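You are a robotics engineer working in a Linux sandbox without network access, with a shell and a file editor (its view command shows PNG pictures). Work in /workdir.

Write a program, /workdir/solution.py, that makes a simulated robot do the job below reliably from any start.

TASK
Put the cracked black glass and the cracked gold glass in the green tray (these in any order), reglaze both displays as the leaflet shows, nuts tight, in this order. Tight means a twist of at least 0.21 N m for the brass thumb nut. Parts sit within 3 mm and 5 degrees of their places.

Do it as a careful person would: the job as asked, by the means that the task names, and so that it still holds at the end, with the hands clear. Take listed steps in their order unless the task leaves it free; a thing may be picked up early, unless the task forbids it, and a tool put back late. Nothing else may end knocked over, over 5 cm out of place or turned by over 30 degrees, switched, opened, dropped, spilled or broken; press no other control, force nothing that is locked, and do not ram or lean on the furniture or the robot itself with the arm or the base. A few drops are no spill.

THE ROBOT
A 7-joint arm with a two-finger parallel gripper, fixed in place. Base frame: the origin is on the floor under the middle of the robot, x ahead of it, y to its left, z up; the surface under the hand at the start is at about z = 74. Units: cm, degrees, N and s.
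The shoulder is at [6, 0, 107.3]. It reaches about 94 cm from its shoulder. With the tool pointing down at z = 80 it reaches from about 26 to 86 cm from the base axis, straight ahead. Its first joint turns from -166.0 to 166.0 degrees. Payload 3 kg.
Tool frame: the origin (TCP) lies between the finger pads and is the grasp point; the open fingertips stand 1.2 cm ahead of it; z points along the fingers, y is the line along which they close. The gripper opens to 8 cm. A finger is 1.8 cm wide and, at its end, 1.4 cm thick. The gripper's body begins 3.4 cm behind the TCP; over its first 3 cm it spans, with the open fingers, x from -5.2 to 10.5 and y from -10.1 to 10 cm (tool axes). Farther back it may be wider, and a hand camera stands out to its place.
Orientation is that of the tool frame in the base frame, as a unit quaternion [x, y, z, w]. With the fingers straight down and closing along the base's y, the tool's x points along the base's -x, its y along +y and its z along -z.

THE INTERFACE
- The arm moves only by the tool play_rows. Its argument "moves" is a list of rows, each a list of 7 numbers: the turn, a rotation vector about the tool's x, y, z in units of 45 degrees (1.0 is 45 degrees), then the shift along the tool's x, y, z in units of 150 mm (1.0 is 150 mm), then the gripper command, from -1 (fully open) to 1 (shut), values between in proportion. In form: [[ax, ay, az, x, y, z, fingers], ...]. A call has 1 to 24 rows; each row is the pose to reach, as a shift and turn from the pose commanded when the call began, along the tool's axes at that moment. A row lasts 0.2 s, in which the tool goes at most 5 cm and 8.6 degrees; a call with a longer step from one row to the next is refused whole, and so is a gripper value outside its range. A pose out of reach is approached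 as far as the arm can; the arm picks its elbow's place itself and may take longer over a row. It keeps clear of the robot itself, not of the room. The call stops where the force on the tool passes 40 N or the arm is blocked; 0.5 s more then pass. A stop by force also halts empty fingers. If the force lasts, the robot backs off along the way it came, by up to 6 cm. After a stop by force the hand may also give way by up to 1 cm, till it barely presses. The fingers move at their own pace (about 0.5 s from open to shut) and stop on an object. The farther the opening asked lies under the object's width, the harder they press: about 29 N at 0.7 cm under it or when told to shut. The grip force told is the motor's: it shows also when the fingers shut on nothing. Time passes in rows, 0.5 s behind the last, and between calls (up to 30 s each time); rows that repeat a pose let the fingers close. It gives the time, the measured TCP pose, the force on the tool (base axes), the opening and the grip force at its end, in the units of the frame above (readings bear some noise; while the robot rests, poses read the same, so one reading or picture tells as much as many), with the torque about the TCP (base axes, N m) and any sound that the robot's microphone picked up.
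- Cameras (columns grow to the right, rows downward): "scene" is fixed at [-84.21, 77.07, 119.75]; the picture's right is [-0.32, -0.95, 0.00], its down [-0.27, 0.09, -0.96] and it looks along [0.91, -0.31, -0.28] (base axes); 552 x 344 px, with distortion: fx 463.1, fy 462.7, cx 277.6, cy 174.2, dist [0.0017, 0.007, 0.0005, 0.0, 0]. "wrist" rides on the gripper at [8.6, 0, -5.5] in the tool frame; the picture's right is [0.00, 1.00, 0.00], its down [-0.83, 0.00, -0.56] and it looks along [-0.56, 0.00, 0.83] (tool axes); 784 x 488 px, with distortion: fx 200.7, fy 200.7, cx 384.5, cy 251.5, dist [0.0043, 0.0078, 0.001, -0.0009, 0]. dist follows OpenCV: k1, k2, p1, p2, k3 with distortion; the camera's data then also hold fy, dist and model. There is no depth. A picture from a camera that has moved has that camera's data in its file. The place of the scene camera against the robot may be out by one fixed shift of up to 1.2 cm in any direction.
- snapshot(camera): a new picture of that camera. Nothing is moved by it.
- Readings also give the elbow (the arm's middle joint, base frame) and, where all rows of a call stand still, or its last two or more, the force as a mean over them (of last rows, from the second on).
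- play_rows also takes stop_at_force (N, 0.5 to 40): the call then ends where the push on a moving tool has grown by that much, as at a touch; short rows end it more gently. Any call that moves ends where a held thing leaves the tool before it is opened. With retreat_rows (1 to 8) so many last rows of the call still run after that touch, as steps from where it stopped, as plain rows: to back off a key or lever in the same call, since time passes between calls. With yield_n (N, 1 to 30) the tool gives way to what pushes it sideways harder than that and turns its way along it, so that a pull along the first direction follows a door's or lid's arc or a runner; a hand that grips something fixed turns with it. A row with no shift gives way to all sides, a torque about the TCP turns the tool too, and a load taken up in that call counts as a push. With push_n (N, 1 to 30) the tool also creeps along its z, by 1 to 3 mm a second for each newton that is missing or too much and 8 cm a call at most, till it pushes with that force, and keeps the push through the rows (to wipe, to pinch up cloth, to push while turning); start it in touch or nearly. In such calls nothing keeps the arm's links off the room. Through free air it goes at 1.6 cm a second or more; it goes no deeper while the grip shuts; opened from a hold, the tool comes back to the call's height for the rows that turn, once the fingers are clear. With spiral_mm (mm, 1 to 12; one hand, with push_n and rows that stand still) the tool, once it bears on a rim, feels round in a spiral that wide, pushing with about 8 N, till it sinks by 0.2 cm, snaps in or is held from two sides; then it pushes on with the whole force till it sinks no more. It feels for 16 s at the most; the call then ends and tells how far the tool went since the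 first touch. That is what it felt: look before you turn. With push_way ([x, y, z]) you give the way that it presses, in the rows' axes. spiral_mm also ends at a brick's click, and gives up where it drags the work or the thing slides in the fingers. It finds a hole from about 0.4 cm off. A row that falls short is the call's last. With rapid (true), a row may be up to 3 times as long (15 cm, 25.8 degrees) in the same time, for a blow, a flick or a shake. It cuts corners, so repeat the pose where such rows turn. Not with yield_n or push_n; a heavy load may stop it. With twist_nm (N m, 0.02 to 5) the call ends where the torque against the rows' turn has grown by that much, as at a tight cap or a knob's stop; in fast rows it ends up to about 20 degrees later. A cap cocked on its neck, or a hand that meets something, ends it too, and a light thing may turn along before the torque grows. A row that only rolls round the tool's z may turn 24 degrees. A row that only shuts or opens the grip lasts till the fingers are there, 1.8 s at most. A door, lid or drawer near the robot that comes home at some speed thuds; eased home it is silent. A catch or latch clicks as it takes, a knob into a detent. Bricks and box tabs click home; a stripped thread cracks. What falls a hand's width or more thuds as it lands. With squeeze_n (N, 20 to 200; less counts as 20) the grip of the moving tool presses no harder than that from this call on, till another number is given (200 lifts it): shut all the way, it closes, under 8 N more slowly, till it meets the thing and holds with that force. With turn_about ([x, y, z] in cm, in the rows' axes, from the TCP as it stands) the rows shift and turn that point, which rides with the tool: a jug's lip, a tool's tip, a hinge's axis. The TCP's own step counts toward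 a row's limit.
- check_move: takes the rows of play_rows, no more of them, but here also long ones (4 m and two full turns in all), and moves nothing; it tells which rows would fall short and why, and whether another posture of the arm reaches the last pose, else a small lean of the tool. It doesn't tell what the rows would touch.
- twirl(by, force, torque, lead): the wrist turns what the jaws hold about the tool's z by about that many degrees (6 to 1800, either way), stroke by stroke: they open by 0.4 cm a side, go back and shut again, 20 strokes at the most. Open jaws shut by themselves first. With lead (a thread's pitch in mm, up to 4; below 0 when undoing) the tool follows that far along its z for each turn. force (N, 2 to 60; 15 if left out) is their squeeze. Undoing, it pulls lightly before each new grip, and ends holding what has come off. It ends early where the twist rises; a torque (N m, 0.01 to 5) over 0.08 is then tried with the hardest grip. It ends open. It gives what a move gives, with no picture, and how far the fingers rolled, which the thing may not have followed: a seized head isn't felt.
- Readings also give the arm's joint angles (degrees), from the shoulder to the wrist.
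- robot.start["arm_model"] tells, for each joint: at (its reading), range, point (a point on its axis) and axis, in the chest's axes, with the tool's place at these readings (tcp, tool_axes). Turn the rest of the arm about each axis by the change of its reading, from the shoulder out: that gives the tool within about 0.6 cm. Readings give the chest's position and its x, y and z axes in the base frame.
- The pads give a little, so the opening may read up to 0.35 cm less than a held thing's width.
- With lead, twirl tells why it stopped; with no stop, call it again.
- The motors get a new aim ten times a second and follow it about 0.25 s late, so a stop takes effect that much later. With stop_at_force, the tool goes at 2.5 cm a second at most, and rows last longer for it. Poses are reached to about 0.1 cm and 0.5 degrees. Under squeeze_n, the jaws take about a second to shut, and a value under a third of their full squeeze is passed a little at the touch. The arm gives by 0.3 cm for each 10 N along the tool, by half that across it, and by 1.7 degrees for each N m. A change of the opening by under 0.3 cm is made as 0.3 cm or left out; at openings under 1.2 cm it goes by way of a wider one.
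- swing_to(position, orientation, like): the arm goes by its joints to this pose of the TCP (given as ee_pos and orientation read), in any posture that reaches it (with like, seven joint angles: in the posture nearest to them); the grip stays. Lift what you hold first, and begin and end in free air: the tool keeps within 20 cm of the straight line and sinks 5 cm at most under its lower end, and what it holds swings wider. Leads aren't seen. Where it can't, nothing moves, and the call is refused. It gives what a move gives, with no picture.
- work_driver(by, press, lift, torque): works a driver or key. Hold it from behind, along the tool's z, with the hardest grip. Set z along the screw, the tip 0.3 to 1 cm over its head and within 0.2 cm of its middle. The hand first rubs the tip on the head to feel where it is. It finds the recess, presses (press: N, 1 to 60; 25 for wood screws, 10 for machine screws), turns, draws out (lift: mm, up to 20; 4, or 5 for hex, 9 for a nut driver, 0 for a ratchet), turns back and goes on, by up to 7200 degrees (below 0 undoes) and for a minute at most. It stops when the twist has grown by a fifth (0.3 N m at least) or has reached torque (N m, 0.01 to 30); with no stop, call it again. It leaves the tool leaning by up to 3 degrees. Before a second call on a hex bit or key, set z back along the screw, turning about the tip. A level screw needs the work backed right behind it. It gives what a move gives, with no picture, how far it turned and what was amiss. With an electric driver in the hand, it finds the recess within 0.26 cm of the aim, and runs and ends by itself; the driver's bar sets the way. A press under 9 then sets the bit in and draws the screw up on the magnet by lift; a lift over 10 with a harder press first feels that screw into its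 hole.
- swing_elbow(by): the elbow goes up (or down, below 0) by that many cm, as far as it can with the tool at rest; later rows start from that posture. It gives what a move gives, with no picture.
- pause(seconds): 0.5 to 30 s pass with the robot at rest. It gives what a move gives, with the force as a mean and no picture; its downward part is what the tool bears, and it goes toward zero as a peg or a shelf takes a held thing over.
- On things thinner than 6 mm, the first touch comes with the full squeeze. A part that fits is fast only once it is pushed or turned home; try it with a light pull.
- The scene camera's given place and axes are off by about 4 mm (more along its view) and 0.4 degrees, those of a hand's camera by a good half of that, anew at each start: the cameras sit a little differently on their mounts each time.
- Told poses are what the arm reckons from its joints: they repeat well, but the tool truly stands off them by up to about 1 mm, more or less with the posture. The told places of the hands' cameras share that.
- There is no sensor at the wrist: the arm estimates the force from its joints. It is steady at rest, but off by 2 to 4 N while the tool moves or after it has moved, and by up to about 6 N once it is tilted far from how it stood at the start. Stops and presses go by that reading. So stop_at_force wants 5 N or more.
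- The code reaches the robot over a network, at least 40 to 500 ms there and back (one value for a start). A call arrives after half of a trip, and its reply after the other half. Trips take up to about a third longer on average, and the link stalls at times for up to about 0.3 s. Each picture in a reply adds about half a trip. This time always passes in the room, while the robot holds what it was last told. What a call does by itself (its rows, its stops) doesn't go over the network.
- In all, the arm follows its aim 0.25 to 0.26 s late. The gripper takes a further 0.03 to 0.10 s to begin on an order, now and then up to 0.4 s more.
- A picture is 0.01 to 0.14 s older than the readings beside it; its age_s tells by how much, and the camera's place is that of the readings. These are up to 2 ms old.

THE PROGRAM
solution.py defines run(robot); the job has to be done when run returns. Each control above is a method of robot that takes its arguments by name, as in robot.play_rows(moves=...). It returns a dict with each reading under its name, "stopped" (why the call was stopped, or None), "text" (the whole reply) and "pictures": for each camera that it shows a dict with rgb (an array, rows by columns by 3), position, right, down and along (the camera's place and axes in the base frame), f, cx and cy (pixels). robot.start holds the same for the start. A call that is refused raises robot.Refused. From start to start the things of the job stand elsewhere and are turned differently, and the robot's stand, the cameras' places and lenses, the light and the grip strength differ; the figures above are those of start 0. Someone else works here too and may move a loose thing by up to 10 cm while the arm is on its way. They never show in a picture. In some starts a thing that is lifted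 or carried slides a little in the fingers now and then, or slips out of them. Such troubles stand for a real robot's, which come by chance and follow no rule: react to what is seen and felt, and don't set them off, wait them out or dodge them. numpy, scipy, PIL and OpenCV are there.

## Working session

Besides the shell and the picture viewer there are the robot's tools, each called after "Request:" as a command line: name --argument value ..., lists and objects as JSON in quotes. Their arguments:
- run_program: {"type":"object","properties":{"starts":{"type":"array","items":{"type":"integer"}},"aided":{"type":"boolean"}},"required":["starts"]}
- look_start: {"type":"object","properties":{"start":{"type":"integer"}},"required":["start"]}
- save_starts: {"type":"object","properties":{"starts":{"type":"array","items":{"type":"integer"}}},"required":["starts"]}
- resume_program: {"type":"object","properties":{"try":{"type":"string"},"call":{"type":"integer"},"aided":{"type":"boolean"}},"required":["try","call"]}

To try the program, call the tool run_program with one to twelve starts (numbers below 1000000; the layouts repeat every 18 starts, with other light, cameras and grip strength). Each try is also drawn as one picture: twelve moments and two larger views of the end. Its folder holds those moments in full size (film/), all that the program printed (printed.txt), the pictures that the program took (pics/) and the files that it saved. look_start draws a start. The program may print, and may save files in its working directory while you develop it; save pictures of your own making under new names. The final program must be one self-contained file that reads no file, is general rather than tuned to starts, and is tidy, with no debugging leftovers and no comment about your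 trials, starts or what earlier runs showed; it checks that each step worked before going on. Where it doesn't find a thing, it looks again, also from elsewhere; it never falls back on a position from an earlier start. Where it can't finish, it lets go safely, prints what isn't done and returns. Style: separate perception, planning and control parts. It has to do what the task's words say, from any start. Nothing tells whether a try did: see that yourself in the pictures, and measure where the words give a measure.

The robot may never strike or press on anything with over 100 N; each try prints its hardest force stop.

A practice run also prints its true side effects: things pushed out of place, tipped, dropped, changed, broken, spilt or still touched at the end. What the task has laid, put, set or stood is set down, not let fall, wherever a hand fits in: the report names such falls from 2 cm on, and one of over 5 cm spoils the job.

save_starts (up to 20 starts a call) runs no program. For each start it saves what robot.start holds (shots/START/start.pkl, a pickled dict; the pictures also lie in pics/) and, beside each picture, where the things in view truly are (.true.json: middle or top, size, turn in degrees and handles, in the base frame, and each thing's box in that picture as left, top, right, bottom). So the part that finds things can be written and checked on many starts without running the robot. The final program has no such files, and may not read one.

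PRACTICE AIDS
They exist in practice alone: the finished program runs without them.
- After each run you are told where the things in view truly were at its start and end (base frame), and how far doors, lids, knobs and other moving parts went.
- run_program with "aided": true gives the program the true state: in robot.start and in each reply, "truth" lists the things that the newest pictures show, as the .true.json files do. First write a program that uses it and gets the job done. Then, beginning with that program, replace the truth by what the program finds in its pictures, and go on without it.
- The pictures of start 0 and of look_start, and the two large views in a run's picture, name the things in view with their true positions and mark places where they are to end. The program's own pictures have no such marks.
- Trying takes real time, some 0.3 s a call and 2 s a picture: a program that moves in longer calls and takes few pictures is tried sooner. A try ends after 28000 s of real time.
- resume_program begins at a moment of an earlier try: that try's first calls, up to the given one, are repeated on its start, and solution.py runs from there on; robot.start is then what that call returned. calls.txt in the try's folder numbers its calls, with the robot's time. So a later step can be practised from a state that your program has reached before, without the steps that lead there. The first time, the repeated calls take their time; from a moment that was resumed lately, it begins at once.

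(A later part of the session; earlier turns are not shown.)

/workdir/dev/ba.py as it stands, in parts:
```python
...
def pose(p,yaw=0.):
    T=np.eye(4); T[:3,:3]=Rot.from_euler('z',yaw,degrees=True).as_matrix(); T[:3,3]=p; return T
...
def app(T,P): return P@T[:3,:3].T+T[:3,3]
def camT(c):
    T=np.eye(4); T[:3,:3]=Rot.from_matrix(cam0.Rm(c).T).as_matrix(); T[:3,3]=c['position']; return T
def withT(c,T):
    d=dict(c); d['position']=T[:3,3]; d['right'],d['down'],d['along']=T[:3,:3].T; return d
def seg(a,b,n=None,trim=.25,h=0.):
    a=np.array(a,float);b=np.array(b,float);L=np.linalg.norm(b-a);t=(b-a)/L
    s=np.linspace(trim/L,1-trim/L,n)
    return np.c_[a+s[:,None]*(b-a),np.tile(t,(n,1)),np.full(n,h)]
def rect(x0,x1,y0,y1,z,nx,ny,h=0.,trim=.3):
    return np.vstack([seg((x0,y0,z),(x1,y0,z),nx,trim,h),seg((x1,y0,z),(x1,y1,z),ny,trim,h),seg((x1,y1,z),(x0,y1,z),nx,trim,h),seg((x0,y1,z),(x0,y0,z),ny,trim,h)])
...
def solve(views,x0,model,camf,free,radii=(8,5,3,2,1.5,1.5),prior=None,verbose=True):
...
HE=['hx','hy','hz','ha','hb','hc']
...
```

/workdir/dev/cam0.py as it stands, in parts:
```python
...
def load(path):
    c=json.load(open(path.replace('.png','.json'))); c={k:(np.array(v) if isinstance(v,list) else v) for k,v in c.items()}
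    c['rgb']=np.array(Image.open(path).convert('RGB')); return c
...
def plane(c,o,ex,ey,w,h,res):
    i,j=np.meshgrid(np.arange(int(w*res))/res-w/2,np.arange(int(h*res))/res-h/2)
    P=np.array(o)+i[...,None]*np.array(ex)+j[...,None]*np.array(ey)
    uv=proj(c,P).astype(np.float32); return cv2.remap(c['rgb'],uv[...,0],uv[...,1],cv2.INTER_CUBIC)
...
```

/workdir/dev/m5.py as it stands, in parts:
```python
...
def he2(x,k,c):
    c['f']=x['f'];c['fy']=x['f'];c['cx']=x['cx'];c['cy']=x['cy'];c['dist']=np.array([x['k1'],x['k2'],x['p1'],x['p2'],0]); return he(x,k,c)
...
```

View /tmp/a.png

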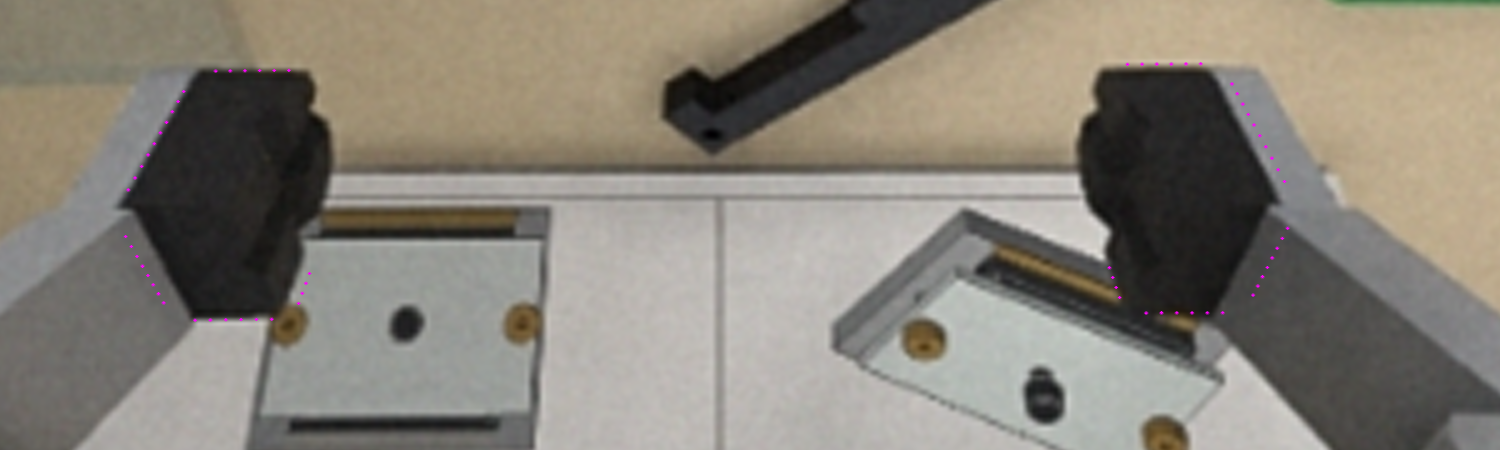

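```bash
cd /workdir/dev; cat > m6.py <<'E'
from ba import *
import pickle
from m5 import he2,model
X=pickle.load(open('m5.pkl','rb'))[9]
fs=sorted(glob.glob('../runs/005_start9/pics/*wrist.png'))[10:]
V=[cam0.load(f) for f in fs]
m,log=pickle.load(open(f'../runs/006_start9/cal.pkl','rb')); C=[l['pic'] for l in log]
X=solve(V[:7]+C,X,model,he2,['x','y','z','yaw','f','cx','cy','k1','p1','p2']+HE,radii=(2,1.5))
V=[withT(c,he2(X,0,c)) for c in V]; C=[withT(c,he2(X,0,c)) for c in C]
same=lambda x,k,c:camT(c)
def circ(cx,cy,z,r,n,h=0.,inward=False):
    a=np.arange(n)*2*np.pi/n; s=-1 if inward else 1
    return np.c_[cx+r*np.cos(a),cy+r*np.sin(a),np.full(n,z),-s*np.sin(a),s*np.cos(a),0*a,np.full(n,h)]
P=lambda x:pose((x['x'],x['y'],x['z']),x['yaw'])
if __name__=='__main__':
    def glass(x): return np.vstack([rect(-x['a'],x['a'],-x['b'],x['b'],0,10,24,.2,.6),rect(-x['w'],x['w'],x['w0'],x['w1'],0,10,20)]),P(x)
    for nm,vs,p in (('black',(10,11,13,14),(40,39.3,76.9,-76)),('gold',(10,11,13,12),(42.1,30.3,76.9,-76)),('white',(16,17,20,21),(42.2,-9.6,76.7,-88))):
        x=dict(zip(('x','y','z','yaw'),p),a=2.9,b=6.1,w=2.52,w0=-4.45,w1=4.6); print(nm)
        solve([V[k] for k in vs],x,glass,same,[k for k in x if k!='b'],radii=(4,3,2,1.5))
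    def pad(x): return rect(-x['a'],x['a'],-x['b'],x['b'],0,10,24,.4,.6),P(x)
    x=dict(x=43.7,y=50.8,z=76.9,yaw=-105,a=2.8,b=5.9); print('pad'); solve([V[k] for k in (14,15,10,11)],x,pad,same,list(x),radii=(4,3,2,1.5))
    def bar(x):
        L,b0,b1,b2,t0,t1=x['L'],-1.2,x['b1'],x['b2'],x['t0'],x['t1']
        pts=[(-L,b0),(L,b0),(L,b2),(t1,b2),(t1,b1),(t0,b1),(t0,b2),(-t0,b2),(-t0,b1),(-t1,b1),(-t1,b2),(-L,b2)]
        E=[seg((*a,0),(*b,0),max(3,int(np.hypot(a[0]-b[0],a[1]-b[1])*3)),.15,1.5) for a,b in zip(pts,pts[1:]+pts[:1])]
        E+=[circ(s*x['hx'],x['hy'],0,x['hr'],12) for s in(-1,1)]
        return np.vstack(E),P(x)
    x=dict(x=34.3,y=12.1,z=75.5,yaw=91.6,L=8.5,b1=.2,b2=1.2,t0=1.2,t1=7.2,hx=7.8,hy=-.5,hr=.35); print('bar')
    x=solve([V[k] for k in (7,8,9,5,6,12,13)],x,bar,same,['x','y','z','yaw'],radii=(6,4,3),verbose=False)
    solve([V[k] for k in (7,8,9,5,6,12,13)],x,bar,same,list(x),radii=(3,2,1.5))
    def plate(x): return np.vstack([rect(-x['a'],x['a'],-x['b'],x['b'],0,40,24,.5),circ(0,0,x['kz'],x['kr'],24,1.5)]+[circ(s*x['hx'],0,0,x['hr'],12,.5,True) for s in(-1,1)]),P(x)
    x=dict(x=59.2,y=-18.1,z=74.5,yaw=96,a=11,b=6.6,kz=3,kr=1.3,hx=9.8,hr=.5); print('plate'); solve([V[k] for k in (18,19,20,0,2)],x,plate,same,list(x),radii=(5,4,3,2,1.5))
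    def nut(x): return np.vstack([circ(0,0,0,x['r'],24,1.5),circ(0,0,0,x['hr'],12)]),P(x)
    x=dict(x=32.2,y=-14.3,z=75.5,yaw=0,r=1.47,hr=.41); print('nut'); solve([V[k] for k in (17,21,22)],x,nut,same,['x','y','z','r','hr'],radii=(4,3,2,1.5))
    M=P(X); ims=[]
    def side(c,px,py,w=3.,h=5.):
        p=app(M,np.array([[px,py,h/2-.5]]))[0]; d=p-c['position']; d[2]=0; d/=np.linalg.norm(d)
        im=cam0.plane(c,p,(d[1],-d[0],0),(0,0,-1),w,h,80).copy(); 
        for j in range(10): cv2.line(im,(0,int(h*80-40-40*j)),(8+8*(j%2==0),int(h*80-40-40*j)),(255,0,0),1)
        cv2.line(im,(int(w*40),0),(int(w*40),12),(255,0,0),1); return im
    ims=[side(V[3],-9.8,0),side(V[3],9.8,0),side(V[3],7.8,-6.9),side(V[4],7.8,6.9),side(V[3],6.2,-5.9),side(V[4],7.2,4.4)]
    a=np.hstack(ims)
    top=np.hstack([cam0.plane(V[3],app(M,np.array([[-6,-5.5,.7]]))[0],M[:3,0],-M[:3,1],12,5,60),cam0.plane(V[4],app(M,np.array([[-4,5.5,.7]]))[0],M[:3,0],-M[:3,1],12,5,60)])
    Image.fromarray(np.vstack([a,top])).save('/tmp/a.png')
E
python3 m6.py
```

```text
n [176, 134, 133, 119, 119, 226, 228, 208, 144, 206, 156, 203, 202, 210, 221, 227, 219, 209, 224, 224, 221, 205, 210] mad [0.21, 0.11, 0.26, 0.29, 0.08, 0.11, 0.14, 0.14, 0.09, 0.14, 0.28, 0.18, 0.15, 0.09, 0.17, 0.18, 0.15, 0.07, 0.18, 0.11, 0.12, 0.11, 0.41]
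{'x': 51.546, 'y': 11.129, 'z': 76.017, 'yaw': -90.069, 'f': 200.489, 'cx': 384.315, 'cy': 250.822, 'k1': 0.005, 'p1': 0.001, 'p2': -0.001, 'hx': 0.117, 'hy': -0.131, 'hz': 0.153, 'ha': 0.119, 'hb': 0.015, 'hc': -0.125}
black
n [118, 93, 32, 72] mad [0.17, 0.19, 0.28, 0.9]
{'x': 40.015, 'y': 39.318, 'z': 76.884, 'yaw': -76.373, 'a': 2.909, 'w': 2.561, 'w0': -4.511, 'w1': 4.614}
gold
n [92, 118, 28, 45] mad [0.13, 0.13, 0.31, 0.16]
{'x': 42.159, 'y': 30.366, 'z': 76.932, 'yaw': -76.417, 'a': 2.888, 'w': 2.543, 'w0': -4.495, 'w1': 4.574}
white
n [118, 38, 29, 31] mad [0.13, 0.25, 0.17, 0.25]
{'x': 42.17, 'y': -9.62, 'z': 76.659, 'yaw': -87.464, 'a': 2.885, 'w': 2.54, 'w0': -4.458, 'w1': 4.73}
pad
n [58, 16, 27, 11] mad [0.08, 0.3, 0.09, 0.31]
{'x': 43.689, 'y': 50.798, 'z': 76.882, 'yaw': -104.859, 'a': 2.768, 'b': 5.829}
barTraceback (most recent call last):
  File "/workdir/dev/m6.py", line 30, in <module>
    solve([V[k] for k in (7,8,9,5,6,12,13)],x,bar,same,list(x),radii=(3,2,1.5))
    ~~~~~^^^^^^^^^^^^^^^^^^^^^^^^^^^^^^^^^^^^^^^^^^^^^^^^^^^^^^^^^^^^^^^^^^^^^^
  File "/workdir/dev/ba.py", line 47, in solve
    sol=least_squares(res,[x[n] for n in names],loss='cauchy',f_scale=max(.25,R/6),max_nfev=15); x=unpack(sol.x)
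    return func(*args, **kwargs)
    vector_fun = VectorFunction(
        fun_wrapped,
    ...<6 lines>...
        workers=workers
    )
    self.J, dct = approx_derivative(
                  ~~~~~~~~~~~~~~~~~^
        self.fun_wrapped, self.x, f0=self.f, **finite_diff_options
        ^^^^^^^^^^^^^^^^^^^^^^^^^^^^^^^^^^^^^^^^^^^^^^^^^^^^^^^^^^
    )
    ^
    J, _nfev = _dense_difference(fun_wrapped, x0, f0, h,
               ~~~~~~~~~~~~~~~~~^^^^^^^^^^^^^^^^^^^^^^^^
                             use_one_sided, method,
                             ^^^^^^^^^^^^^^^^^^^^^^
                             mf)
                             ^^^
    df = [f_eval - f0 for f_eval in f_evals]
                                    ^^^^^^^
    f = np.atleast_1d(self.fun(x, *self.args, **self.kwargs))
                      ~~~~~~~~^^^^^^^^^^^^^^^^^^^^^^^^^^^^^^
    return np.atleast_1d(self.fun(x))
                         ~~~~~~~~^^^
    return self.f(x, *self.args, **self.kwargs)
           ~~~~~~^^^^^^^^^^^^^^^^^^^^^^^^^^^^^^
  File "/workdir/dev/ba.py", line 44, in res
    for k,(c,(q,n,ok)) in enumerate(zip(views,M)): r.append(((cam0.proj(withT(c,camf(y,k,c)),P[ok])-q[ok])*n[ok]).sum(1))
                                                                                             ~^^^^
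IndexError: boolean index did not match indexed array along axis 0; size of axis is 148 but size of corresponding boolean axis is 150
```

View /tmp/a.png

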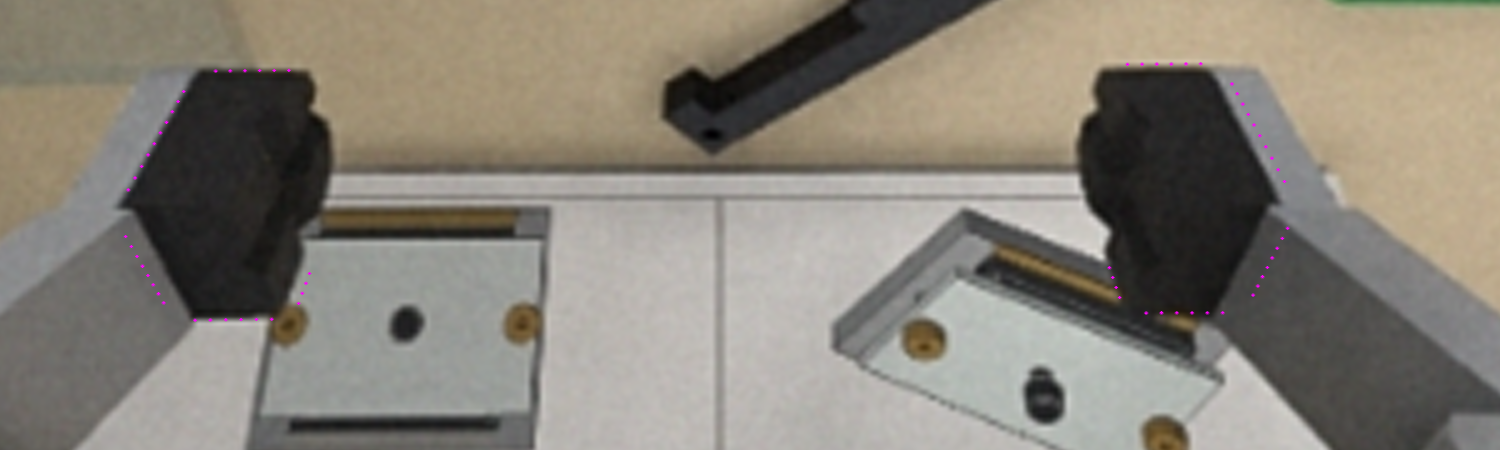

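```bash
cd /workdir/dev; sed -i 's/max(3,int(np.hypot(a\[0\]-b\[0\],a\[1\]-b\[1\])\*3))/(20 if np.hypot(a[0]-b[0],a[1]-b[1])>4 else 5)/' m6.py; python3 m6.py 2>&1 | tail -9
```

```text
bar
n [63, 64, 53, 99, 76, 42, 27] mad [0.24, 0.2, 0.2, 0.1, 0.12, 0.7, 0.96]
{'x': 34.39, 'y': 12.091, 'z': 75.403, 'yaw': 91.52, 'L': 8.493, 'b1': 0.237, 'b2': 1.192, 't0': 1.221, 't1': 7.129, 'hx': 7.808, 'hy': -0.38, 'hr': 0.361}
plate
n [150, 116, 99, 66, 8] mad [0.24, 0.23, 0.16, 0.5, 0.81]
{'x': 59.224, 'y': -18.08, 'z': 74.737, 'yaw': 96.392, 'a': 11.011, 'b': 6.616, 'kz': 2.572, 'kr': 1.363, 'hx': 9.833, 'hr': 0.528}
nut
n [27, 29, 19] mad [0.13, 0.07, 0.09]
{'x': 32.303, 'y': -14.323, 'z': 75.443, 'r': 1.47, 'hr': 0.421}
```

View /tmp/a.png

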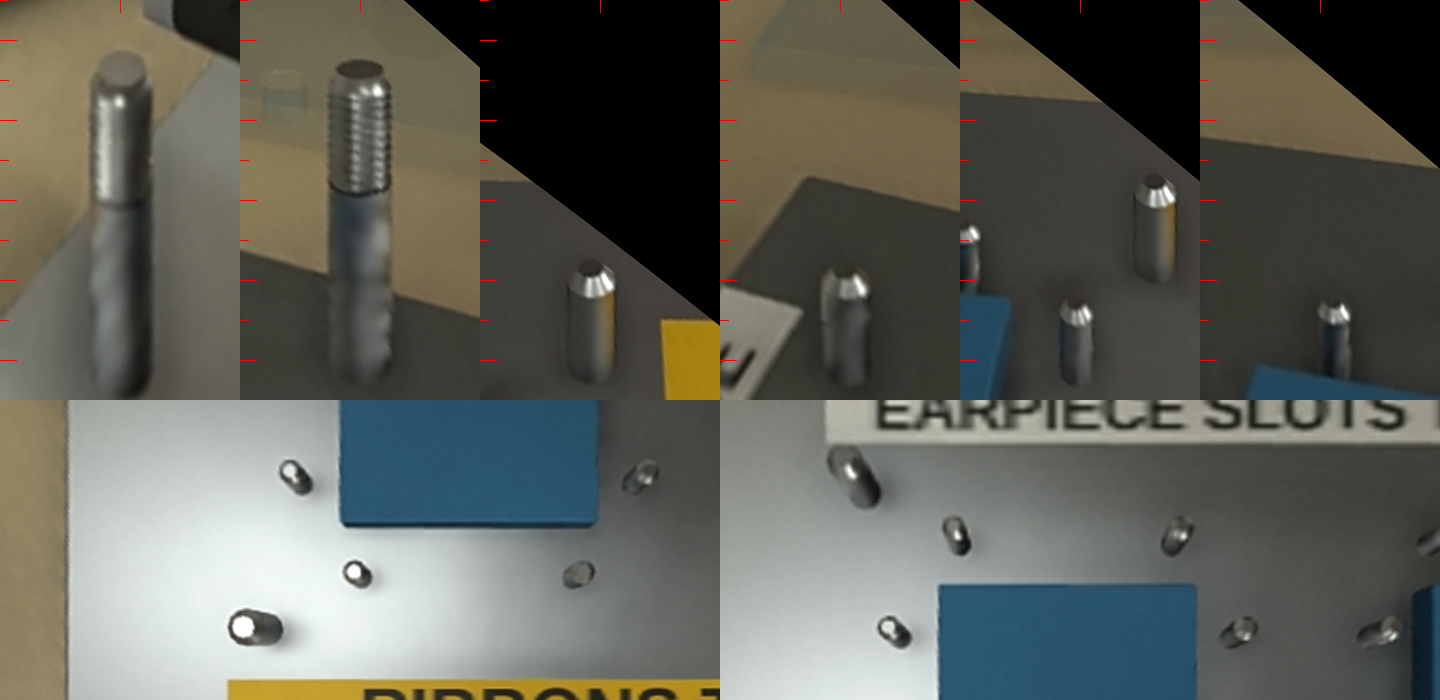

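```bash
cd /workdir
mkdir -p src; cat > src/a_head.py <<'E'
"""Scrap two cracked glasses and reglaze both displays in the bonding mould.

The file has five parts: geometry helpers, the catalogue of parts, perception,
planning and control; the job at the end ties them together.
Lengths are in cm, angles in degrees and poses are 4 x 4 matrices in the base frame.
"""
from dataclasses import dataclass, field

import cv2
import numpy as np
from scipy.ndimage import gaussian_filter1d
from scipy.optimize import least_squares
from scipy.spatial.transform import Rotation


# ============================================================================
# Geometry
# ============================================================================

def pose(x=0.0, y=0.0, z=0.0, yaw=0.0):
    """A level pose."""
    return motion([x, y, z, 0.0, 0.0, yaw])


def motion(step):
    """The pose of a shift and a rotation vector."""
    result = np.eye(4)
    result[:3, :3] = Rotation.from_rotvec(np.radians(step[3:])).as_matrix()
    result[:3, 3] = step[:3]
    return result


def step_between(start, end):
    """The shift and rotation vector from one pose to another, in the axes of the first."""
    change = np.linalg.solve(start, end)
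    return np.r_[change[:3, 3], np.degrees(Rotation.from_matrix(change[:3, :3]).as_rotvec())]


def transform(frame, points):
    return np.asarray(points, float) @ frame[:3, :3].T + frame[:3, 3]


def raised(frame, height):
    return pose(z=height) @ frame


def yaw_of(frame):
    return np.degrees(np.arctan2(frame[1, 0] - frame[0, 1], frame[0, 0] + frame[1, 1]))


def tilt_of(frame):
    return np.degrees(np.arccos(np.clip(frame[2, 2], -1.0, 1.0)))


def levelled(frame):
    return pose(*frame[:3, 3], yaw_of(frame))


def apart(first, second):
    """The distance between two poses, seen from above."""
    return float(np.hypot(*(first[:2, 3] - second[:2, 3])))


def wrap(angle, period=360.0):
    return (angle + period / 2) % period - period / 2


def box(x, y, z):
    """The corners of a box that is given by three ranges."""
    return np.array([(a, b, c) for a in x for b in y for c in z], float)

E
cat > src/b_parts.py <<'E'

# ============================================================================
# Catalogue: what the parts look like
# ============================================================================
# A part's origin is the middle of its underside. Its edges are rows of
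# (point, outward normal, depth of the wall under the edge, index of a tone);
# the tone is the mix of red, green and blue that is greater inside the edge.

TONES = np.array([(-.33, -.34, -.33), (.2, .3, .5), (-.7, 0, .7), (.7, 0, -.7),
                  (.7, -.7, 0), (-.7, .7, 0), (.3, 0, -1), (-1, 0, .4)], np.float32)
DARK, WHITE, BLUE, YELLOW, RED, GREEN, GOLD, TINTED = range(len(TONES))


def line(start, end, z, tone, wall=0.0, trim=0.2):
    """An edge that has the inside on its left."""
    start, end = np.array(start, float), np.array(end, float)
    length = np.linalg.norm(end - start)
    along = (end - start) / length
    stations = np.linspace(trim, length - trim, max(2, round(length / 0.35)))
    return np.array([[*(start + s * along), z, along[1], -along[0], wall, tone] for s in stations])


def outline(corners, z, tone, wall=0.0, trim=0.2):
    following = corners[1:] + corners[:1]
    return np.vstack([line(a, b, z, tone, wall, trim) for a, b in zip(corners, following)])


def rectangle(x, y, z, tone, wall=0.0, trim=0.2):
    corners = [(x[0], y[0]), (x[1], y[0]), (x[1], y[1]), (x[0], y[1])]
    return outline(corners, z, tone, wall, trim)


def circle(x, y, radius, z, tone, wall=0.0, count=16):
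    angles = np.arange(count) * 2 * np.pi / count
    return np.array([[x + radius * c, y + radius * s, z, c, s, wall, tone]
                     for c, s in zip(np.cos(angles), np.sin(angles))])


def inverted(edges):
    """The same edges with the inside on their other side."""
    return edges * [1, 1, 1, -1, -1, 1, 1]


@dataclass(eq=False)
class Kind:
    name: str
    size: tuple
    edges: np.ndarray
    symmetry: float = 360.0       # the turn after which it looks the same
    height: float = 0.0           # of its underside over the bench, as supplied

    @property
    def corners(self):
        width, length, thickness = self.size
        return box((-width / 2, width / 2), (-length / 2, length / 2), (0, thickness))


BASE_HEIGHT, BED_HEIGHT, REST_HEIGHT, STUD_HEIGHT = 2.0, 0.5, 2.5, 3.65
BED_X, BAR_Y, STUD_X = 4.2, 6.4, 9.8

BEDS = [rectangle((x - 2.2, x + 2.2), (-5, 5), BED_HEIGHT, BLUE, BED_HEIGHT, 0.3)
        for x in (-BED_X, BED_X)]
YELLOW_LABEL = rectangle((-8.5, 8.5), (-8.9, -7.7), 0, YELLOW)
WHITE_LABEL = rectangle((-8.5, 8.5), (7.7, 8.9), 0, WHITE)
MOULD = Kind("bonding mould", (23, 18, 0.5), np.vstack([*BEDS, YELLOW_LABEL, WHITE_LABEL]),
             height=BASE_HEIGHT)

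TRAY = Kind("green tray", (16, 15, 2.5), rectangle((-8, 8), (-7.5, 7.5), 2.5, GREEN, 2.5, 1.0), 180)


def glass_edges(frame_tone, window_tone):
    window = rectangle((-2.55, 2.55), (-4.5, 4.6), 0.2, window_tone)
    return np.vstack([rectangle((-2.9, 2.9), (-6.1, 6.1), 0.2, frame_tone, 0.2, 0.6),
                      inverted(window)])


GOLD_GLASS = Kind("cracked gold glass", (5.8, 12.2, 0.2), glass_edges(GOLD, YELLOW),
                  height=REST_HEIGHT + 0.2)
BLACK_GLASS = Kind("cracked black glass", (5.8, 12.2, 0.2), glass_edges(DARK, DARK),
                   height=REST_HEIGHT + 0.2)
NEW_GLASS = Kind("new white glass", (5.8, 12.2, 0.2), np.vstack([
    glass_edges(WHITE, WHITE), rectangle((-1.2, 1.2), (5.2, 5.55), 0.2, DARK, trim=0.15)]),
    height=REST_HEIGHT)
DISPLAY = Kind("bare display", (5.4, 11.2, 0.2), np.vstack([
    outline([(-2.7, -4.4), (2.7, -4.4), (2.7, 5.6), (-2.7, 5.6)], 0.2, DARK, 0.2)]),
    height=REST_HEIGHT)
PAD = Kind("orange press pad", (5.6, 11.8, 0.4),
           rectangle((-2.8, 2.8), (-5.9, 5.9), 0.4, RED, 0.4, 0.6), 180, REST_HEIGHT)
BAR = Kind("black guide bar", (17, 2.4, 1.45), np.vstack([
    outline([(-8.5, -1.2), (8.5, -1.2), (8.5, 1.2), (7.2, 1.2), (7.2, .2), (1.2, .2), (1.2, 1.2),
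             (-1.2, 1.2), (-1.2, .2), (-7.2, .2), (-7.2, 1.2), (-8.5, 1.2)], 1.45, DARK, 1.45)]))
PLATE = Kind("clear press plate", (22, 13.2, 0.8), np.vstack([
    rectangle((-11, 11), (-6.6, 6.6), 0.8, TINTED, 0.8), circle(0, 0, 1.36, 3.35, DARK, 1.5, 32)]), 180)
NUT = Kind("brass thumb nut", (3, 3, 1.45), np.vstack([
    circle(0, 0, 1.47, 1.45, GOLD, 1.45, 28), circle(0, 0, 0.42, 1.45, DARK, count=12)]), 0)

E
cat > src/c_perception.py <<'E'

# ============================================================================
# Perception
# ============================================================================

class Calibration:
    """Corrections to what a camera tells: its mount (6), focal length, centre (2) and k1."""
    SPREAD = np.array([.3, .3, .3, .3, .3, .3, .7, .7, .7, .002])

    def __init__(self):
        self.values = np.zeros(len(self.SPREAD))


class Picture:
    """A picture with the camera that took it and the pixels that can be trusted."""

    def __init__(self, shot, calibration):
        self.rgb = np.asarray(shot["rgb"], np.float32)
        self.calibration = calibration
        self.lens = [shot["f"], shot.get("fy", shot["f"]), shot["cx"], shot["cy"]]
        self.distortion = list(shot.get("dist", [0.0] * 5))
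        self.told = np.eye(4)
        axes = np.column_stack([shot["right"], shot["down"], shot["along"]])
        self.told[:3, :3] = Rotation.from_matrix(axes).as_matrix()
        self.told[:3, 3] = shot["position"]
        self.clear = np.zeros(self.rgb.shape[:2], np.uint8)
        self.clear[4:-4, 4:-4] = 1

    @property
    def camera(self):
        return self.told @ motion(self.calibration.values[:6])

    def project(self, points):
        """Pixels of points; those out of the field of view land far off the picture."""
        camera = self.camera
        local = (points - camera[:3, 3]) @ camera[:3, :3]
        depth = np.maximum(local[..., 2], 1e-3)
        x, y = np.clip(local[..., 0] / depth, -3, 3), np.clip(local[..., 1] / depth, -3, 3)
        df, dx, dy, dk = self.calibration.values[6:]
        fx, fy, cx, cy = self.lens
        k1, k2, p1, p2, k3 = self.distortion
        r2 = x * x + y * y
        radial = 1 + r2 * (k1 + dk + r2 * (k2 + r2 * k3))
        u = (fx + df) * (x * radial + 2 * p1 * x * y + p2 * (r2 + 2 * x * x)) + cx + dx - 0.5
        v = (fy + df) * (y * radial + p1 * (r2 + 2 * y * y) + 2 * p2 * x * y) + cy + dy - 0.5
        return np.stack([u, v], axis=-1)

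    def sample(self, pixels, image=None, mode=cv2.INTER_LINEAR):
        grid = pixels.astype(np.float32)
        return cv2.remap(self.rgb if image is None else image, grid[..., 0], grid[..., 1], mode)

    def sees(self, pixels):
        return self.sample(np.atleast_3d(pixels.T).T.reshape(-1, 1, 2), self.clear,
                           cv2.INTER_NEAREST).reshape(pixels.shape[:-1]) > 0

    def cover(self, corners, margin=4):
        """Distrust the pixels behind a convex body."""
        pixels = np.clip(self.project(corners), -3000, 3000)
        hull = cv2.convexHull(pixels.astype(np.int32))
        cv2.fillConvexPoly(self.clear, hull, 0)
        cv2.polylines(self.clear, [hull], True, 0, 2 * margin)

    def cover_gripper(self, tool, opening):
        """Distrust the pixels behind the fingers and the hand."""
        for side in (-1, 1):
            tip = box((-.9, .9), (opening / 2, opening / 2 + 1.5), (-.6, 1.2))
            shank = np.vstack([box((-.9, .9), (opening / 2 + 1, opening / 2 + 1.6), (-.5,)),
                               box((-1.1, 1.1), (opening / 2, opening / 2 + 2.9), (-3.4,))])
            for body in (tip, shank):
                self.cover(transform(tool, body * [1, side, 1]), 6)
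        self.cover(transform(tool, box((-5, 1.6), (-10, 10), (-3.4, -5))), 6)


@dataclass
class Sighting:
    pose: np.ndarray
    support: float                # share of the visible edge points that the picture confirms
    visible: float                # share of the edge points that could be checked


def find_edges(picture, edges, frame, reach):
    """Search along each edge's normal, `reach` pixels either way, for a step of its tone.

    Returns the edge points in view (in the part's frame), the pixels found for them,
    the normals in the picture and which of the points were found at all.
    """
    points, normals = edges[:, :3].copy(), np.c_[edges[:, 3:5], np.zeros(len(edges))]
    eye = np.linalg.solve(frame, picture.camera[:, 3])[:3]
    points[:, 2] -= edges[:, 5] * (((eye - points) * normals).sum(1) > 0)
    pixels = picture.project(transform(frame, points))
    in_view = picture.sees(pixels)
    points, normals, pixels = points[in_view], normals[in_view], pixels[in_view]
    if not len(points):
        return points, pixels, pixels, np.zeros(0, bool)
    along = picture.project(transform(frame, points + 0.02 * np.cross([0, 0, 1], normals))) - pixels
    along /= np.linalg.norm(along, axis=1, keepdims=True) + 1e-12
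    outward = np.c_[-along[:, 1], along[:, 0]]
    offsets = np.arange(-reach - 2.5, reach + 2.6, 0.25)
    grid = pixels[:, None] + offsets[None, :, None] * outward[:, None]
    colours = sum(picture.sample(grid + k * along[:, None], mode=cv2.INTER_CUBIC) for k in (-1, 0, 1))
    profile = np.einsum("nsc,nc->ns", colours / 3, TONES[edges[in_view, 6].astype(int)])
    slope = -4 * gaussian_filter1d(profile, 2.5, axis=1, order=1)
    peaks = (slope >= np.roll(slope, 1, 1)) & (slope > np.roll(slope, -1, 1)) & (abs(offsets) <= reach)
    merit = np.where(peaks, slope * np.exp(-0.8 * (offsets / reach) ** 2), 0)
    best, rows = merit.argmax(1).clip(1, len(offsets) - 2), np.arange(len(points))
    before, top, after = (slope[rows, best + k] for k in (-1, 0, 1))
    fraction = np.clip((after - before) / (2 * (2 * top - before - after) + 1e-9), -1, 1)
    found = pixels + (offsets[best] + 0.25 * fraction)[:, None] * outward
    return points, found, outward, peaks[rows, best] & (top > 2.0)


def misfit(picture, frame, matches):
    """How many pixels the found edges lie off those of a part at this pose."""
    points, found, outward, valid = matches
    return ((picture.project(transform(frame, points[valid])) - found[valid]) * outward[valid]).sum(1)


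def fit(edges, guess, pictures, spread, reaches=(4, 3, 2, 1.5)):
    """Refine a pose on the edges; `spread` tells how far each of its six numbers may be off."""
    spread, step = np.asarray(spread, float), np.zeros(6)
    for reach in reaches:
        matches = [find_edges(p, edges, guess @ motion(step), reach) for p in pictures]
        scale = max(0.3, reach / 5)

        def errors(trial):
            frame = guess @ motion(trial)
            return np.concatenate([misfit(p, frame, m) for p, m in zip(pictures, matches)])

        for _ in range(4):
            error = errors(step)
            slopes = np.column_stack([errors(step + 1e-3 * axis) - error for axis in np.eye(6)]) / 1e-3
            weighted = slopes.T / (scale ** 2 + error ** 2) / 4
            step -= np.linalg.solve(weighted @ slopes + np.diag(spread ** -2),
                                    weighted @ error + step / spread ** 2)
    checked = sum(len(m[0]) for m in matches)
    return Sighting(guess @ motion(step), (abs(errors(step)) < 0.9).sum() / max(checked, 1),
                    checked / (len(edges) * len(pictures)))


def calibrate(calibration, pictures, guess):
    """Fit the wrist camera's corrections and the mould's pose to pictures from all round."""
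    def apply(numbers):
        calibration.values = numbers[4:] * Calibration.SPREAD
        return guess @ pose(*numbers[:4])

    numbers = np.r_[np.zeros(4), calibration.values / Calibration.SPREAD]
    for reach in (9, 6, 4, 2.5, 1.5):
        mould = apply(numbers)
        matches = [find_edges(p, MOULD.edges, mould, reach) for p in pictures]

        def errors(trial):
            frame = apply(trial)
            return np.concatenate([misfit(p, frame, m) for p, m in zip(pictures, matches)] + [trial[4:]])

        numbers = least_squares(errors, numbers, loss="soft_l1", f_scale=reach / 6, max_nfev=12).x
    return fit(MOULD.edges, apply(numbers), pictures, [1e-4] * 6, (1.5,))


def search(kind, pictures, area, extent, turns=None, count=4, scale=4.0):
    """The best matches of a part that lies in the xy plane of the pose `area`.

    The pictures are redrawn as seen from above at `scale` pixels a cm, and the part's
    edges are slid and turned over them, `extent` cm either way from the area's origin.
    Returns pairs of a score (at most 1) and a pose, the best first.
    """
    edges = kind.edges
    radius = np.hypot(edges[:, 0], edges[:, 1]).max()
    border = int(radius * scale) + 2
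    half = (np.array(extent) * scale).astype(int)
    xs, ys = (np.arange(-h - border, h + border + 1) / scale for h in half)
    layers = np.c_[edges[:, 2], edges[:, 6]]
    slopes = {tuple(layer): slope_map(pictures, area @ pose(z=layer[0]), xs, ys, TONES[int(layer[1])])
              for layer in np.unique(layers, axis=0)}
    if turns is None:
        turns = np.arange(0, max(kind.symmetry, 1), min(6.0, 100 / (radius * scale)))
    columns, rows = 2 * half + 1
    best, best_turn = np.full((rows, columns), -1, np.float32), np.zeros((rows, columns))
    for turn in turns:
        turned = pose(yaw=turn)[:2, :2].T
        spots = np.rint(edges[:, :2] @ turned * scale).astype(int) + border
        score, across = np.zeros_like(best), {}
        for (i, j), (nx, ny), layer in zip(spots, (edges[:, 3:5] @ turned).round(2), layers):
            key = (nx, ny, *layer)
            if key not in across:
                slope_x, slope_y = slopes[key[2:]]
                across[key] = cv2.addWeighted(slope_x, -nx, slope_y, -ny, 0)
            score += across[key][j:j + rows, i:i + columns]
        best_turn[score > best] = turn
        np.maximum(best, score, out=best)
    matches = []
    for _ in range(count):
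        j, i = np.unravel_index(best.argmax(), best.shape)
        place = pose(xs[i + border], ys[j + border], 0, best_turn[j, i])
        matches.append((float(best[j, i]) / len(edges), area @ place))
        cv2.circle(best, (int(i), int(j)), int(0.7 * min(kind.size[:2]) * scale), -1, -1)
    return matches


def slope_map(pictures, plane, xs, ys, tone):
    """The direction in which a tone rises, at each spot of a plane; shorter where it is faint."""
    x, y = np.meshgrid(xs, ys)
    points = transform(plane, np.stack([x, y, np.zeros_like(x)], axis=-1))
    total, weight = np.zeros((2, *x.shape), np.float32), np.zeros(x.shape, np.float32)
    for picture in pictures:
        pixels = picture.project(points)
        seen = cv2.erode(picture.sample(pixels, picture.clear, cv2.INTER_NEAREST), np.ones((3, 3)))
        drawn = picture.sample(pixels, cv2.GaussianBlur(picture.rgb @ tone, (0, 0), 0.6))
        drawn = cv2.GaussianBlur(drawn, (0, 0), 0.7)
        slope = np.array([cv2.Sobel(drawn, -1, 1, 0), cv2.Sobel(drawn, -1, 0, 1)]) / 8
        nearness = seen * np.linalg.norm(points - picture.camera[:3, 3], axis=-1) ** -3
        total += nearness * slope / (np.hypot(*slope) + 4)
        weight += nearness
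    return total / np.maximum(weight, 1e-12)

E
cat > dev/t1.py <<'E'
import pickle,time,json
exec(''.join(open(f'/workdir/src/{n}.py').read() for n in ('a_head','b_parts','c_perception')))
def tool_of(r):
    T=np.eye(4);T[:3,:3]=Rotation.from_quat(r['orientation']).as_matrix();T[:3,3]=r['ee_pos'];return T
if __name__=='__main__':
  M={}
  for s in range(18):
    d=pickle.load(open(f'/workdir/shots/{s}/start.pkl','rb')); cal=Calibration()
    w=Picture(d['pictures']['wrist'],cal); w.cover_gripper(tool_of(d),8); sc=Picture(d['pictures']['scene'],Calibration())
    tr=[t for t in json.load(open(f'/workdir/shots/{s}/pics/000_wrist.true.json'))['things'] if 'mould' in t['name']]
    out=[]
    for p in (w,sc):
        t=time.time(); m=search(MOULD,[p],pose(30,0,76),(55,80),count=2,scale=2.0)
        f=fit(MOULD.edges,m[0][1],[p],[1,1,.2,.01,.01,3])
        out.append(f"{m[0][0]:.2f} {m[1][0]:.2f} {f.pose[:2,3].round(1)} {yaw_of(f.pose):.1f} s{f.support:.2f} v{f.visible:.2f} t{time.time()-t:.1f}")
        if p is w: M[s]=f.pose
    print(s,' | '.join(out),tr and tr[0]['centre'][:2])
    if s==4: cv2.imwrite('/tmp/a.png',(w.rgb*(.5+.5*w.clear[...,None]))[...,::-1])
  pickle.dump(M,open('/workdir/dev/moulds.pkl','wb'))
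E
python3 dev/t1.py
```

```text
0 0.79 0.36 [39.2 33.4] -45.2 s0.98 v1.00 t0.6 | 0.70 0.29 [37.  34.1] -45.9 s0.82 v1.00 t0.5 []
1 0.78 0.34 [39.6 47.8] -44.6 s0.99 v1.00 t0.5 | 0.62 0.36 [36.5 49.5] -45.0 s0.76 v1.00 t0.5 []
2 0.79 0.32 [35.6 37.1] -45.1 s0.98 v1.00 t0.5 | 0.77 0.33 [35.6 37.9] -44.6 s0.80 v1.00 t0.6 []
3 0.33 0.26 [37.3 31.2] 90.0 s0.35 v1.00 t0.5 | 0.62 0.34 [50.   7.5] -88.2 s0.77 v1.00 t0.5 []
4 0.78 0.28 [46.3 47.7] -44.7 s0.93 v1.00 t0.5 | 0.70 0.33 [47.1 47.9] -45.0 s0.97 v1.00 t0.5 [46.2, 47.8]
5 0.78 0.33 [46.3 40.7] -44.9 s0.99 v1.00 t0.5 | 0.71 0.28 [46.4 41.7] -44.4 s0.76 v1.00 t0.5 [46.2, 40.7]
6 0.78 0.33 [36.  44.3] -44.8 s1.00 v1.00 t0.5 | 0.76 0.30 [34.2 45. ] -45.4 s0.85 v1.00 t0.5 []
7 0.74 0.24 [39.3 33.7] -44.7 s1.00 v1.00 t0.5 | 0.70 0.27 [37.7 34.1] -44.8 s0.76 v1.00 t0.5 [39.2, 33.7]
8 0.78 0.31 [39.6 40.9] -44.5 s0.99 v1.00 t0.5 | 0.73 0.26 [39.6 41.4] -44.6 s0.81 v1.00 t0.5 []
9 0.77 0.35 [51.6 11. ] -90.1 s0.96 v1.00 t0.5 | 0.72 0.32 [51.4 11.7] -90.0 s0.88 v1.00 t0.5 [51.5, 11.1]
10 0.37 0.34 [56.7 -4. ] 42.6 s0.32 v1.00 t0.5 | 0.71 0.35 [ 49.5 -31.6] -135.0 s0.95 v1.00 t0.5 []
11 0.78 0.29 [46.4 47.8] -44.9 s0.97 v1.00 t0.5 | 0.76 0.25 [46.5 47.7] -44.8 s0.85 v1.00 t0.5 [46.2, 47.8]
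12 0.78 0.27 [43.1 44.3] -44.9 s0.86 v1.00 t0.5 | 0.73 0.27 [41.9 44. ] -45.5 s0.94 v1.00 t0.5 [42.7, 44.3]
13 0.79 0.32 [51.9  5.9] -89.9 s0.90 v1.00 t0.5 | 0.76 0.26 [50.3  6.2] -89.9 s0.96 v1.00 t0.5 [51.5, 6.1]
14 0.80 0.32 [42.8 37. ] -44.9 s1.00 v1.00 t0.5 | 0.77 0.29 [42.7 36.6] -44.9 s0.77 v1.00 t0.5 [42.7, 37.2]
15 0.79 0.37 [49.8 44.3] -44.9 s0.87 v1.00 t0.5 | 0.72 0.30 [48.9 42.8] -43.5 s0.84 v1.00 t0.5 []
16 0.71 0.28 [35.6 44.2] -44.8 s0.75 v0.91 t0.5 | 0.75 0.33 [34.5 44.6] -45.1 s0.91 v1.00 t0.5 [35.6, 44.3]
17 0.77 0.25 [42.7 44.4] -44.8 s1.00 v1.00 t0.5 | 0.75 0.31 [42.7 43.8] -44.6 s0.79 v1.00 t0.5 [42.7, 44.3][ WARN:0@5.715] global loadsave.cpp:1063 imwrite_ Unsupported depth image for selected encoder is fallbacked to CV_8U.
```

View /tmp/a.png

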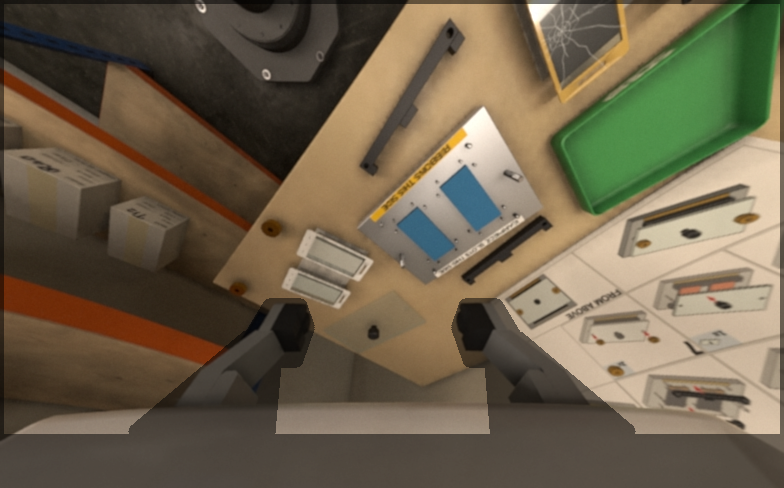

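```bash
cd /workdir; python3 - <<'E'
s=open('src/c_perception.py').read()
s=s.replace("box((-5, 1.6), (-10, 10), (-3.4, -5))","box((-5, 2.6), (-10, 10), (-3.4, -5))").replace("(opening / 2, opening / 2 + 2.9), (-3.4,))","(opening / 2 + .6, opening / 2 + 2.9), (-3.4,))")
open('src/c_perception.py','w').write(s)
E
cat > src/d_planning.py <<'E'

# ============================================================================
# Planning
# ============================================================================

POINTING_DOWN = motion([0, 0, 0, 0, 180, 0])
WRIST_TURN = (-108.0, 195.0)      # the tool's heading, counted from the arm's own direction
WRIST_BEHIND, WRIST_ASIDE, WRIST_REACH = 20.7, 8.8, 70.5


def tool_pose(x, y, z, heading, pitch=0.0, roll=0.0):
    """The tool pointing down, with its camera looking towards `heading`."""
    return pose(x, y, z, heading) @ motion([0, 0, 0, roll, -pitch, 0]) @ POINTING_DOWN


def heading_of(tool):
    return yaw_of(tool @ POINTING_DOWN)


class Kinematics:
    """What the arm can reach, and the way between two poses that its wrist allows."""

    def __init__(self, start):
        self.shoulder = np.add(start["chest position"], start["arm_model"]["point"][0])

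    def bearing(self, tool):
        wrist = tool[:3, 3] - WRIST_BEHIND * tool[:3, 2] - self.shoulder
        return np.degrees(np.arctan2(wrist[1], wrist[0]))

    def wrist_turn(self, tool):
        middle = np.mean(WRIST_TURN)
        return middle + wrap(heading_of(tool) - self.bearing(tool) - middle)

    def reaches(self, tool):
        to_flange = tool[:3, 3] - WRIST_BEHIND * tool[:3, 2] - self.shoulder
        axial = to_flange @ tool[:3, 2]
        radial = np.sqrt(to_flange @ to_flange - axial ** 2) - WRIST_ASIDE
        return (np.hypot(axial, radial) < WRIST_REACH and radial > 15
                and WRIST_TURN[0] < self.wrist_turn(tool) < WRIST_TURN[1])

    def path(self, start, end, stride):
        """Poses along a straight line, at most `stride` cm apart, easing in and out."""
        ends = []
        for tool in (start, end):
            lean = tool[:3, :3] @ tool_pose(0, 0, 0, heading_of(tool))[:3, :3].T
            ends.append(np.r_[tool[:3, 3], Rotation.from_matrix(lean).as_rotvec(degrees=True),
                              self.bearing(tool) + self.wrist_turn(tool)])
        change = ends[1] - ends[0]
        count = max(1, int(np.ceil(max(np.linalg.norm(change[:3]) / stride,
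                                       np.hypot(np.linalg.norm(change[3:6]), change[6]) / 7.5))))
        strides = np.r_[0.35, 0.7, np.ones(count - 1), 0.7, 0.35] if count > 2 else np.ones(count)
        waypoints = ends[0] + np.outer(np.cumsum(strides) / strides.sum(), change)
        return [motion(w[:6]) @ tool_pose(0, 0, 0, w[6]) for w in waypoints]

E
cat > src/e_control.py <<'E'

# ============================================================================
# Control
# ============================================================================

class Arm:
    """Moves the tool to poses in the base frame and takes pictures with its camera."""
    WIDEST = 8.0

    def __init__(self, robot):
        self.robot = robot
        self.reading = robot.start
        self.kinematics = Kinematics(robot.start)
        self.calibration = Calibration()
        self.aim = self.tool
        self.asked_opening = self.WIDEST

    @property
    def tool(self):
        result = np.eye(4)
        result[:3, :3] = Rotation.from_quat(self.reading["orientation"]).as_matrix()
        result[:3, 3] = self.reading["ee_pos"]
        return result

    @property
    def opening(self):
        return self.reading["grip_width"]

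    def play(self, poses, **options):
        """Pass through poses; returns why the robot stopped early, or None."""
        fingers = 1 - 2 * self.asked_opening / self.WIDEST
        for first in range(0, len(poses), 24):
            batch = poses[first:first + 24]
            steps = [step_between(self.aim, p) for p in batch]
            rows = [[*map(float, s[3:] / 45), *map(float, s[:3] / 15), float(fingers)] for s in steps]
            self.reading = self.robot.play_rows(moves=rows, **options)
            self.aim = batch[-1]
            if self.reading["stopped"]:
                self.aim = self.tool
                return self.reading["stopped"]
        return None

    def move(self, *targets, stride=4.5, **options):
        poses = []
        for target in targets:
            poses += self.kinematics.path(poses[-1] if poses else self.aim, target, stride)
        return self.play(poses + poses[-1:] * 2, **options)

    def set_opening(self, opening):
        self.asked_opening = float(np.clip(opening, 0, self.WIDEST))
        return self.play([self.aim] * 2)

    def look(self):
        shot = self.robot.snapshot(camera="wrist")["pictures"]["wrist"]
        picture = Picture(shot, self.calibration)
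        picture.cover_gripper(self.tool, self.opening)
        return picture

E
cat > /tmp/run.py <<'E'
import pickle
VIEWS=[(0,3,14,0,0,0),(-10,4,12,0,0,0),(-3,0,11,90,0,0),(-6,0,15,90,-22,0),(0,-3,13,150,0,0),(10,4,12,0,0,0),(3,0,11,-85,0,0),(0,7,14,0,-25,0),(-5,3,13,0,0,22),(5,3,13,0,0,-22),(22,3,26,0,0,0),(0,3,26,0,0,0),(-28,3,26,0,0,0)]
def run(robot):
    arm=Arm(robot)
    sc=Picture(robot.start['pictures']['scene'],Calibration())
    M=search(MOULD,[sc],pose(30,0,76),(55,80),count=1,scale=2.0)[0][1]
    arm.move(raised(arm.tool,max(0,100-arm.tool[2,3])),M@tool_pose(0,3,22,90))
    p=arm.look(); M=search(MOULD,[p],M,(10,10),count=1)[0][1]; M=fit(MOULD.edges,M,[p],[1,1,.2,.01,.01,3]).pose
    log=[]
    for v in VIEWS:
        T=M@tool_pose(v[0],v[1],v[2],90+v[3],v[4],v[5])
        if not arm.kinematics.reaches(T): print('skip',v); continue
        st=arm.move(T)
        if st: print(v,st)
        log.append((arm.tool,arm.opening,robot.snapshot(camera='wrist')['pictures']['wrist'],v,arm.reading['joint angles']))
    pickle.dump((M,log,robot.start.get('truth')),open('survey.pkl','wb'))
    if abs(M[1,3]-11)<1:
        r=robot.check_move(moves=[[0,0,0,-4,0,1,-1]]); print(r)
E
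cat src/a_head.py src/b_parts.py src/c_perception.py src/d_planning.py src/e_control.py /tmp/run.py > solution.py
```

```text
(no output)
```

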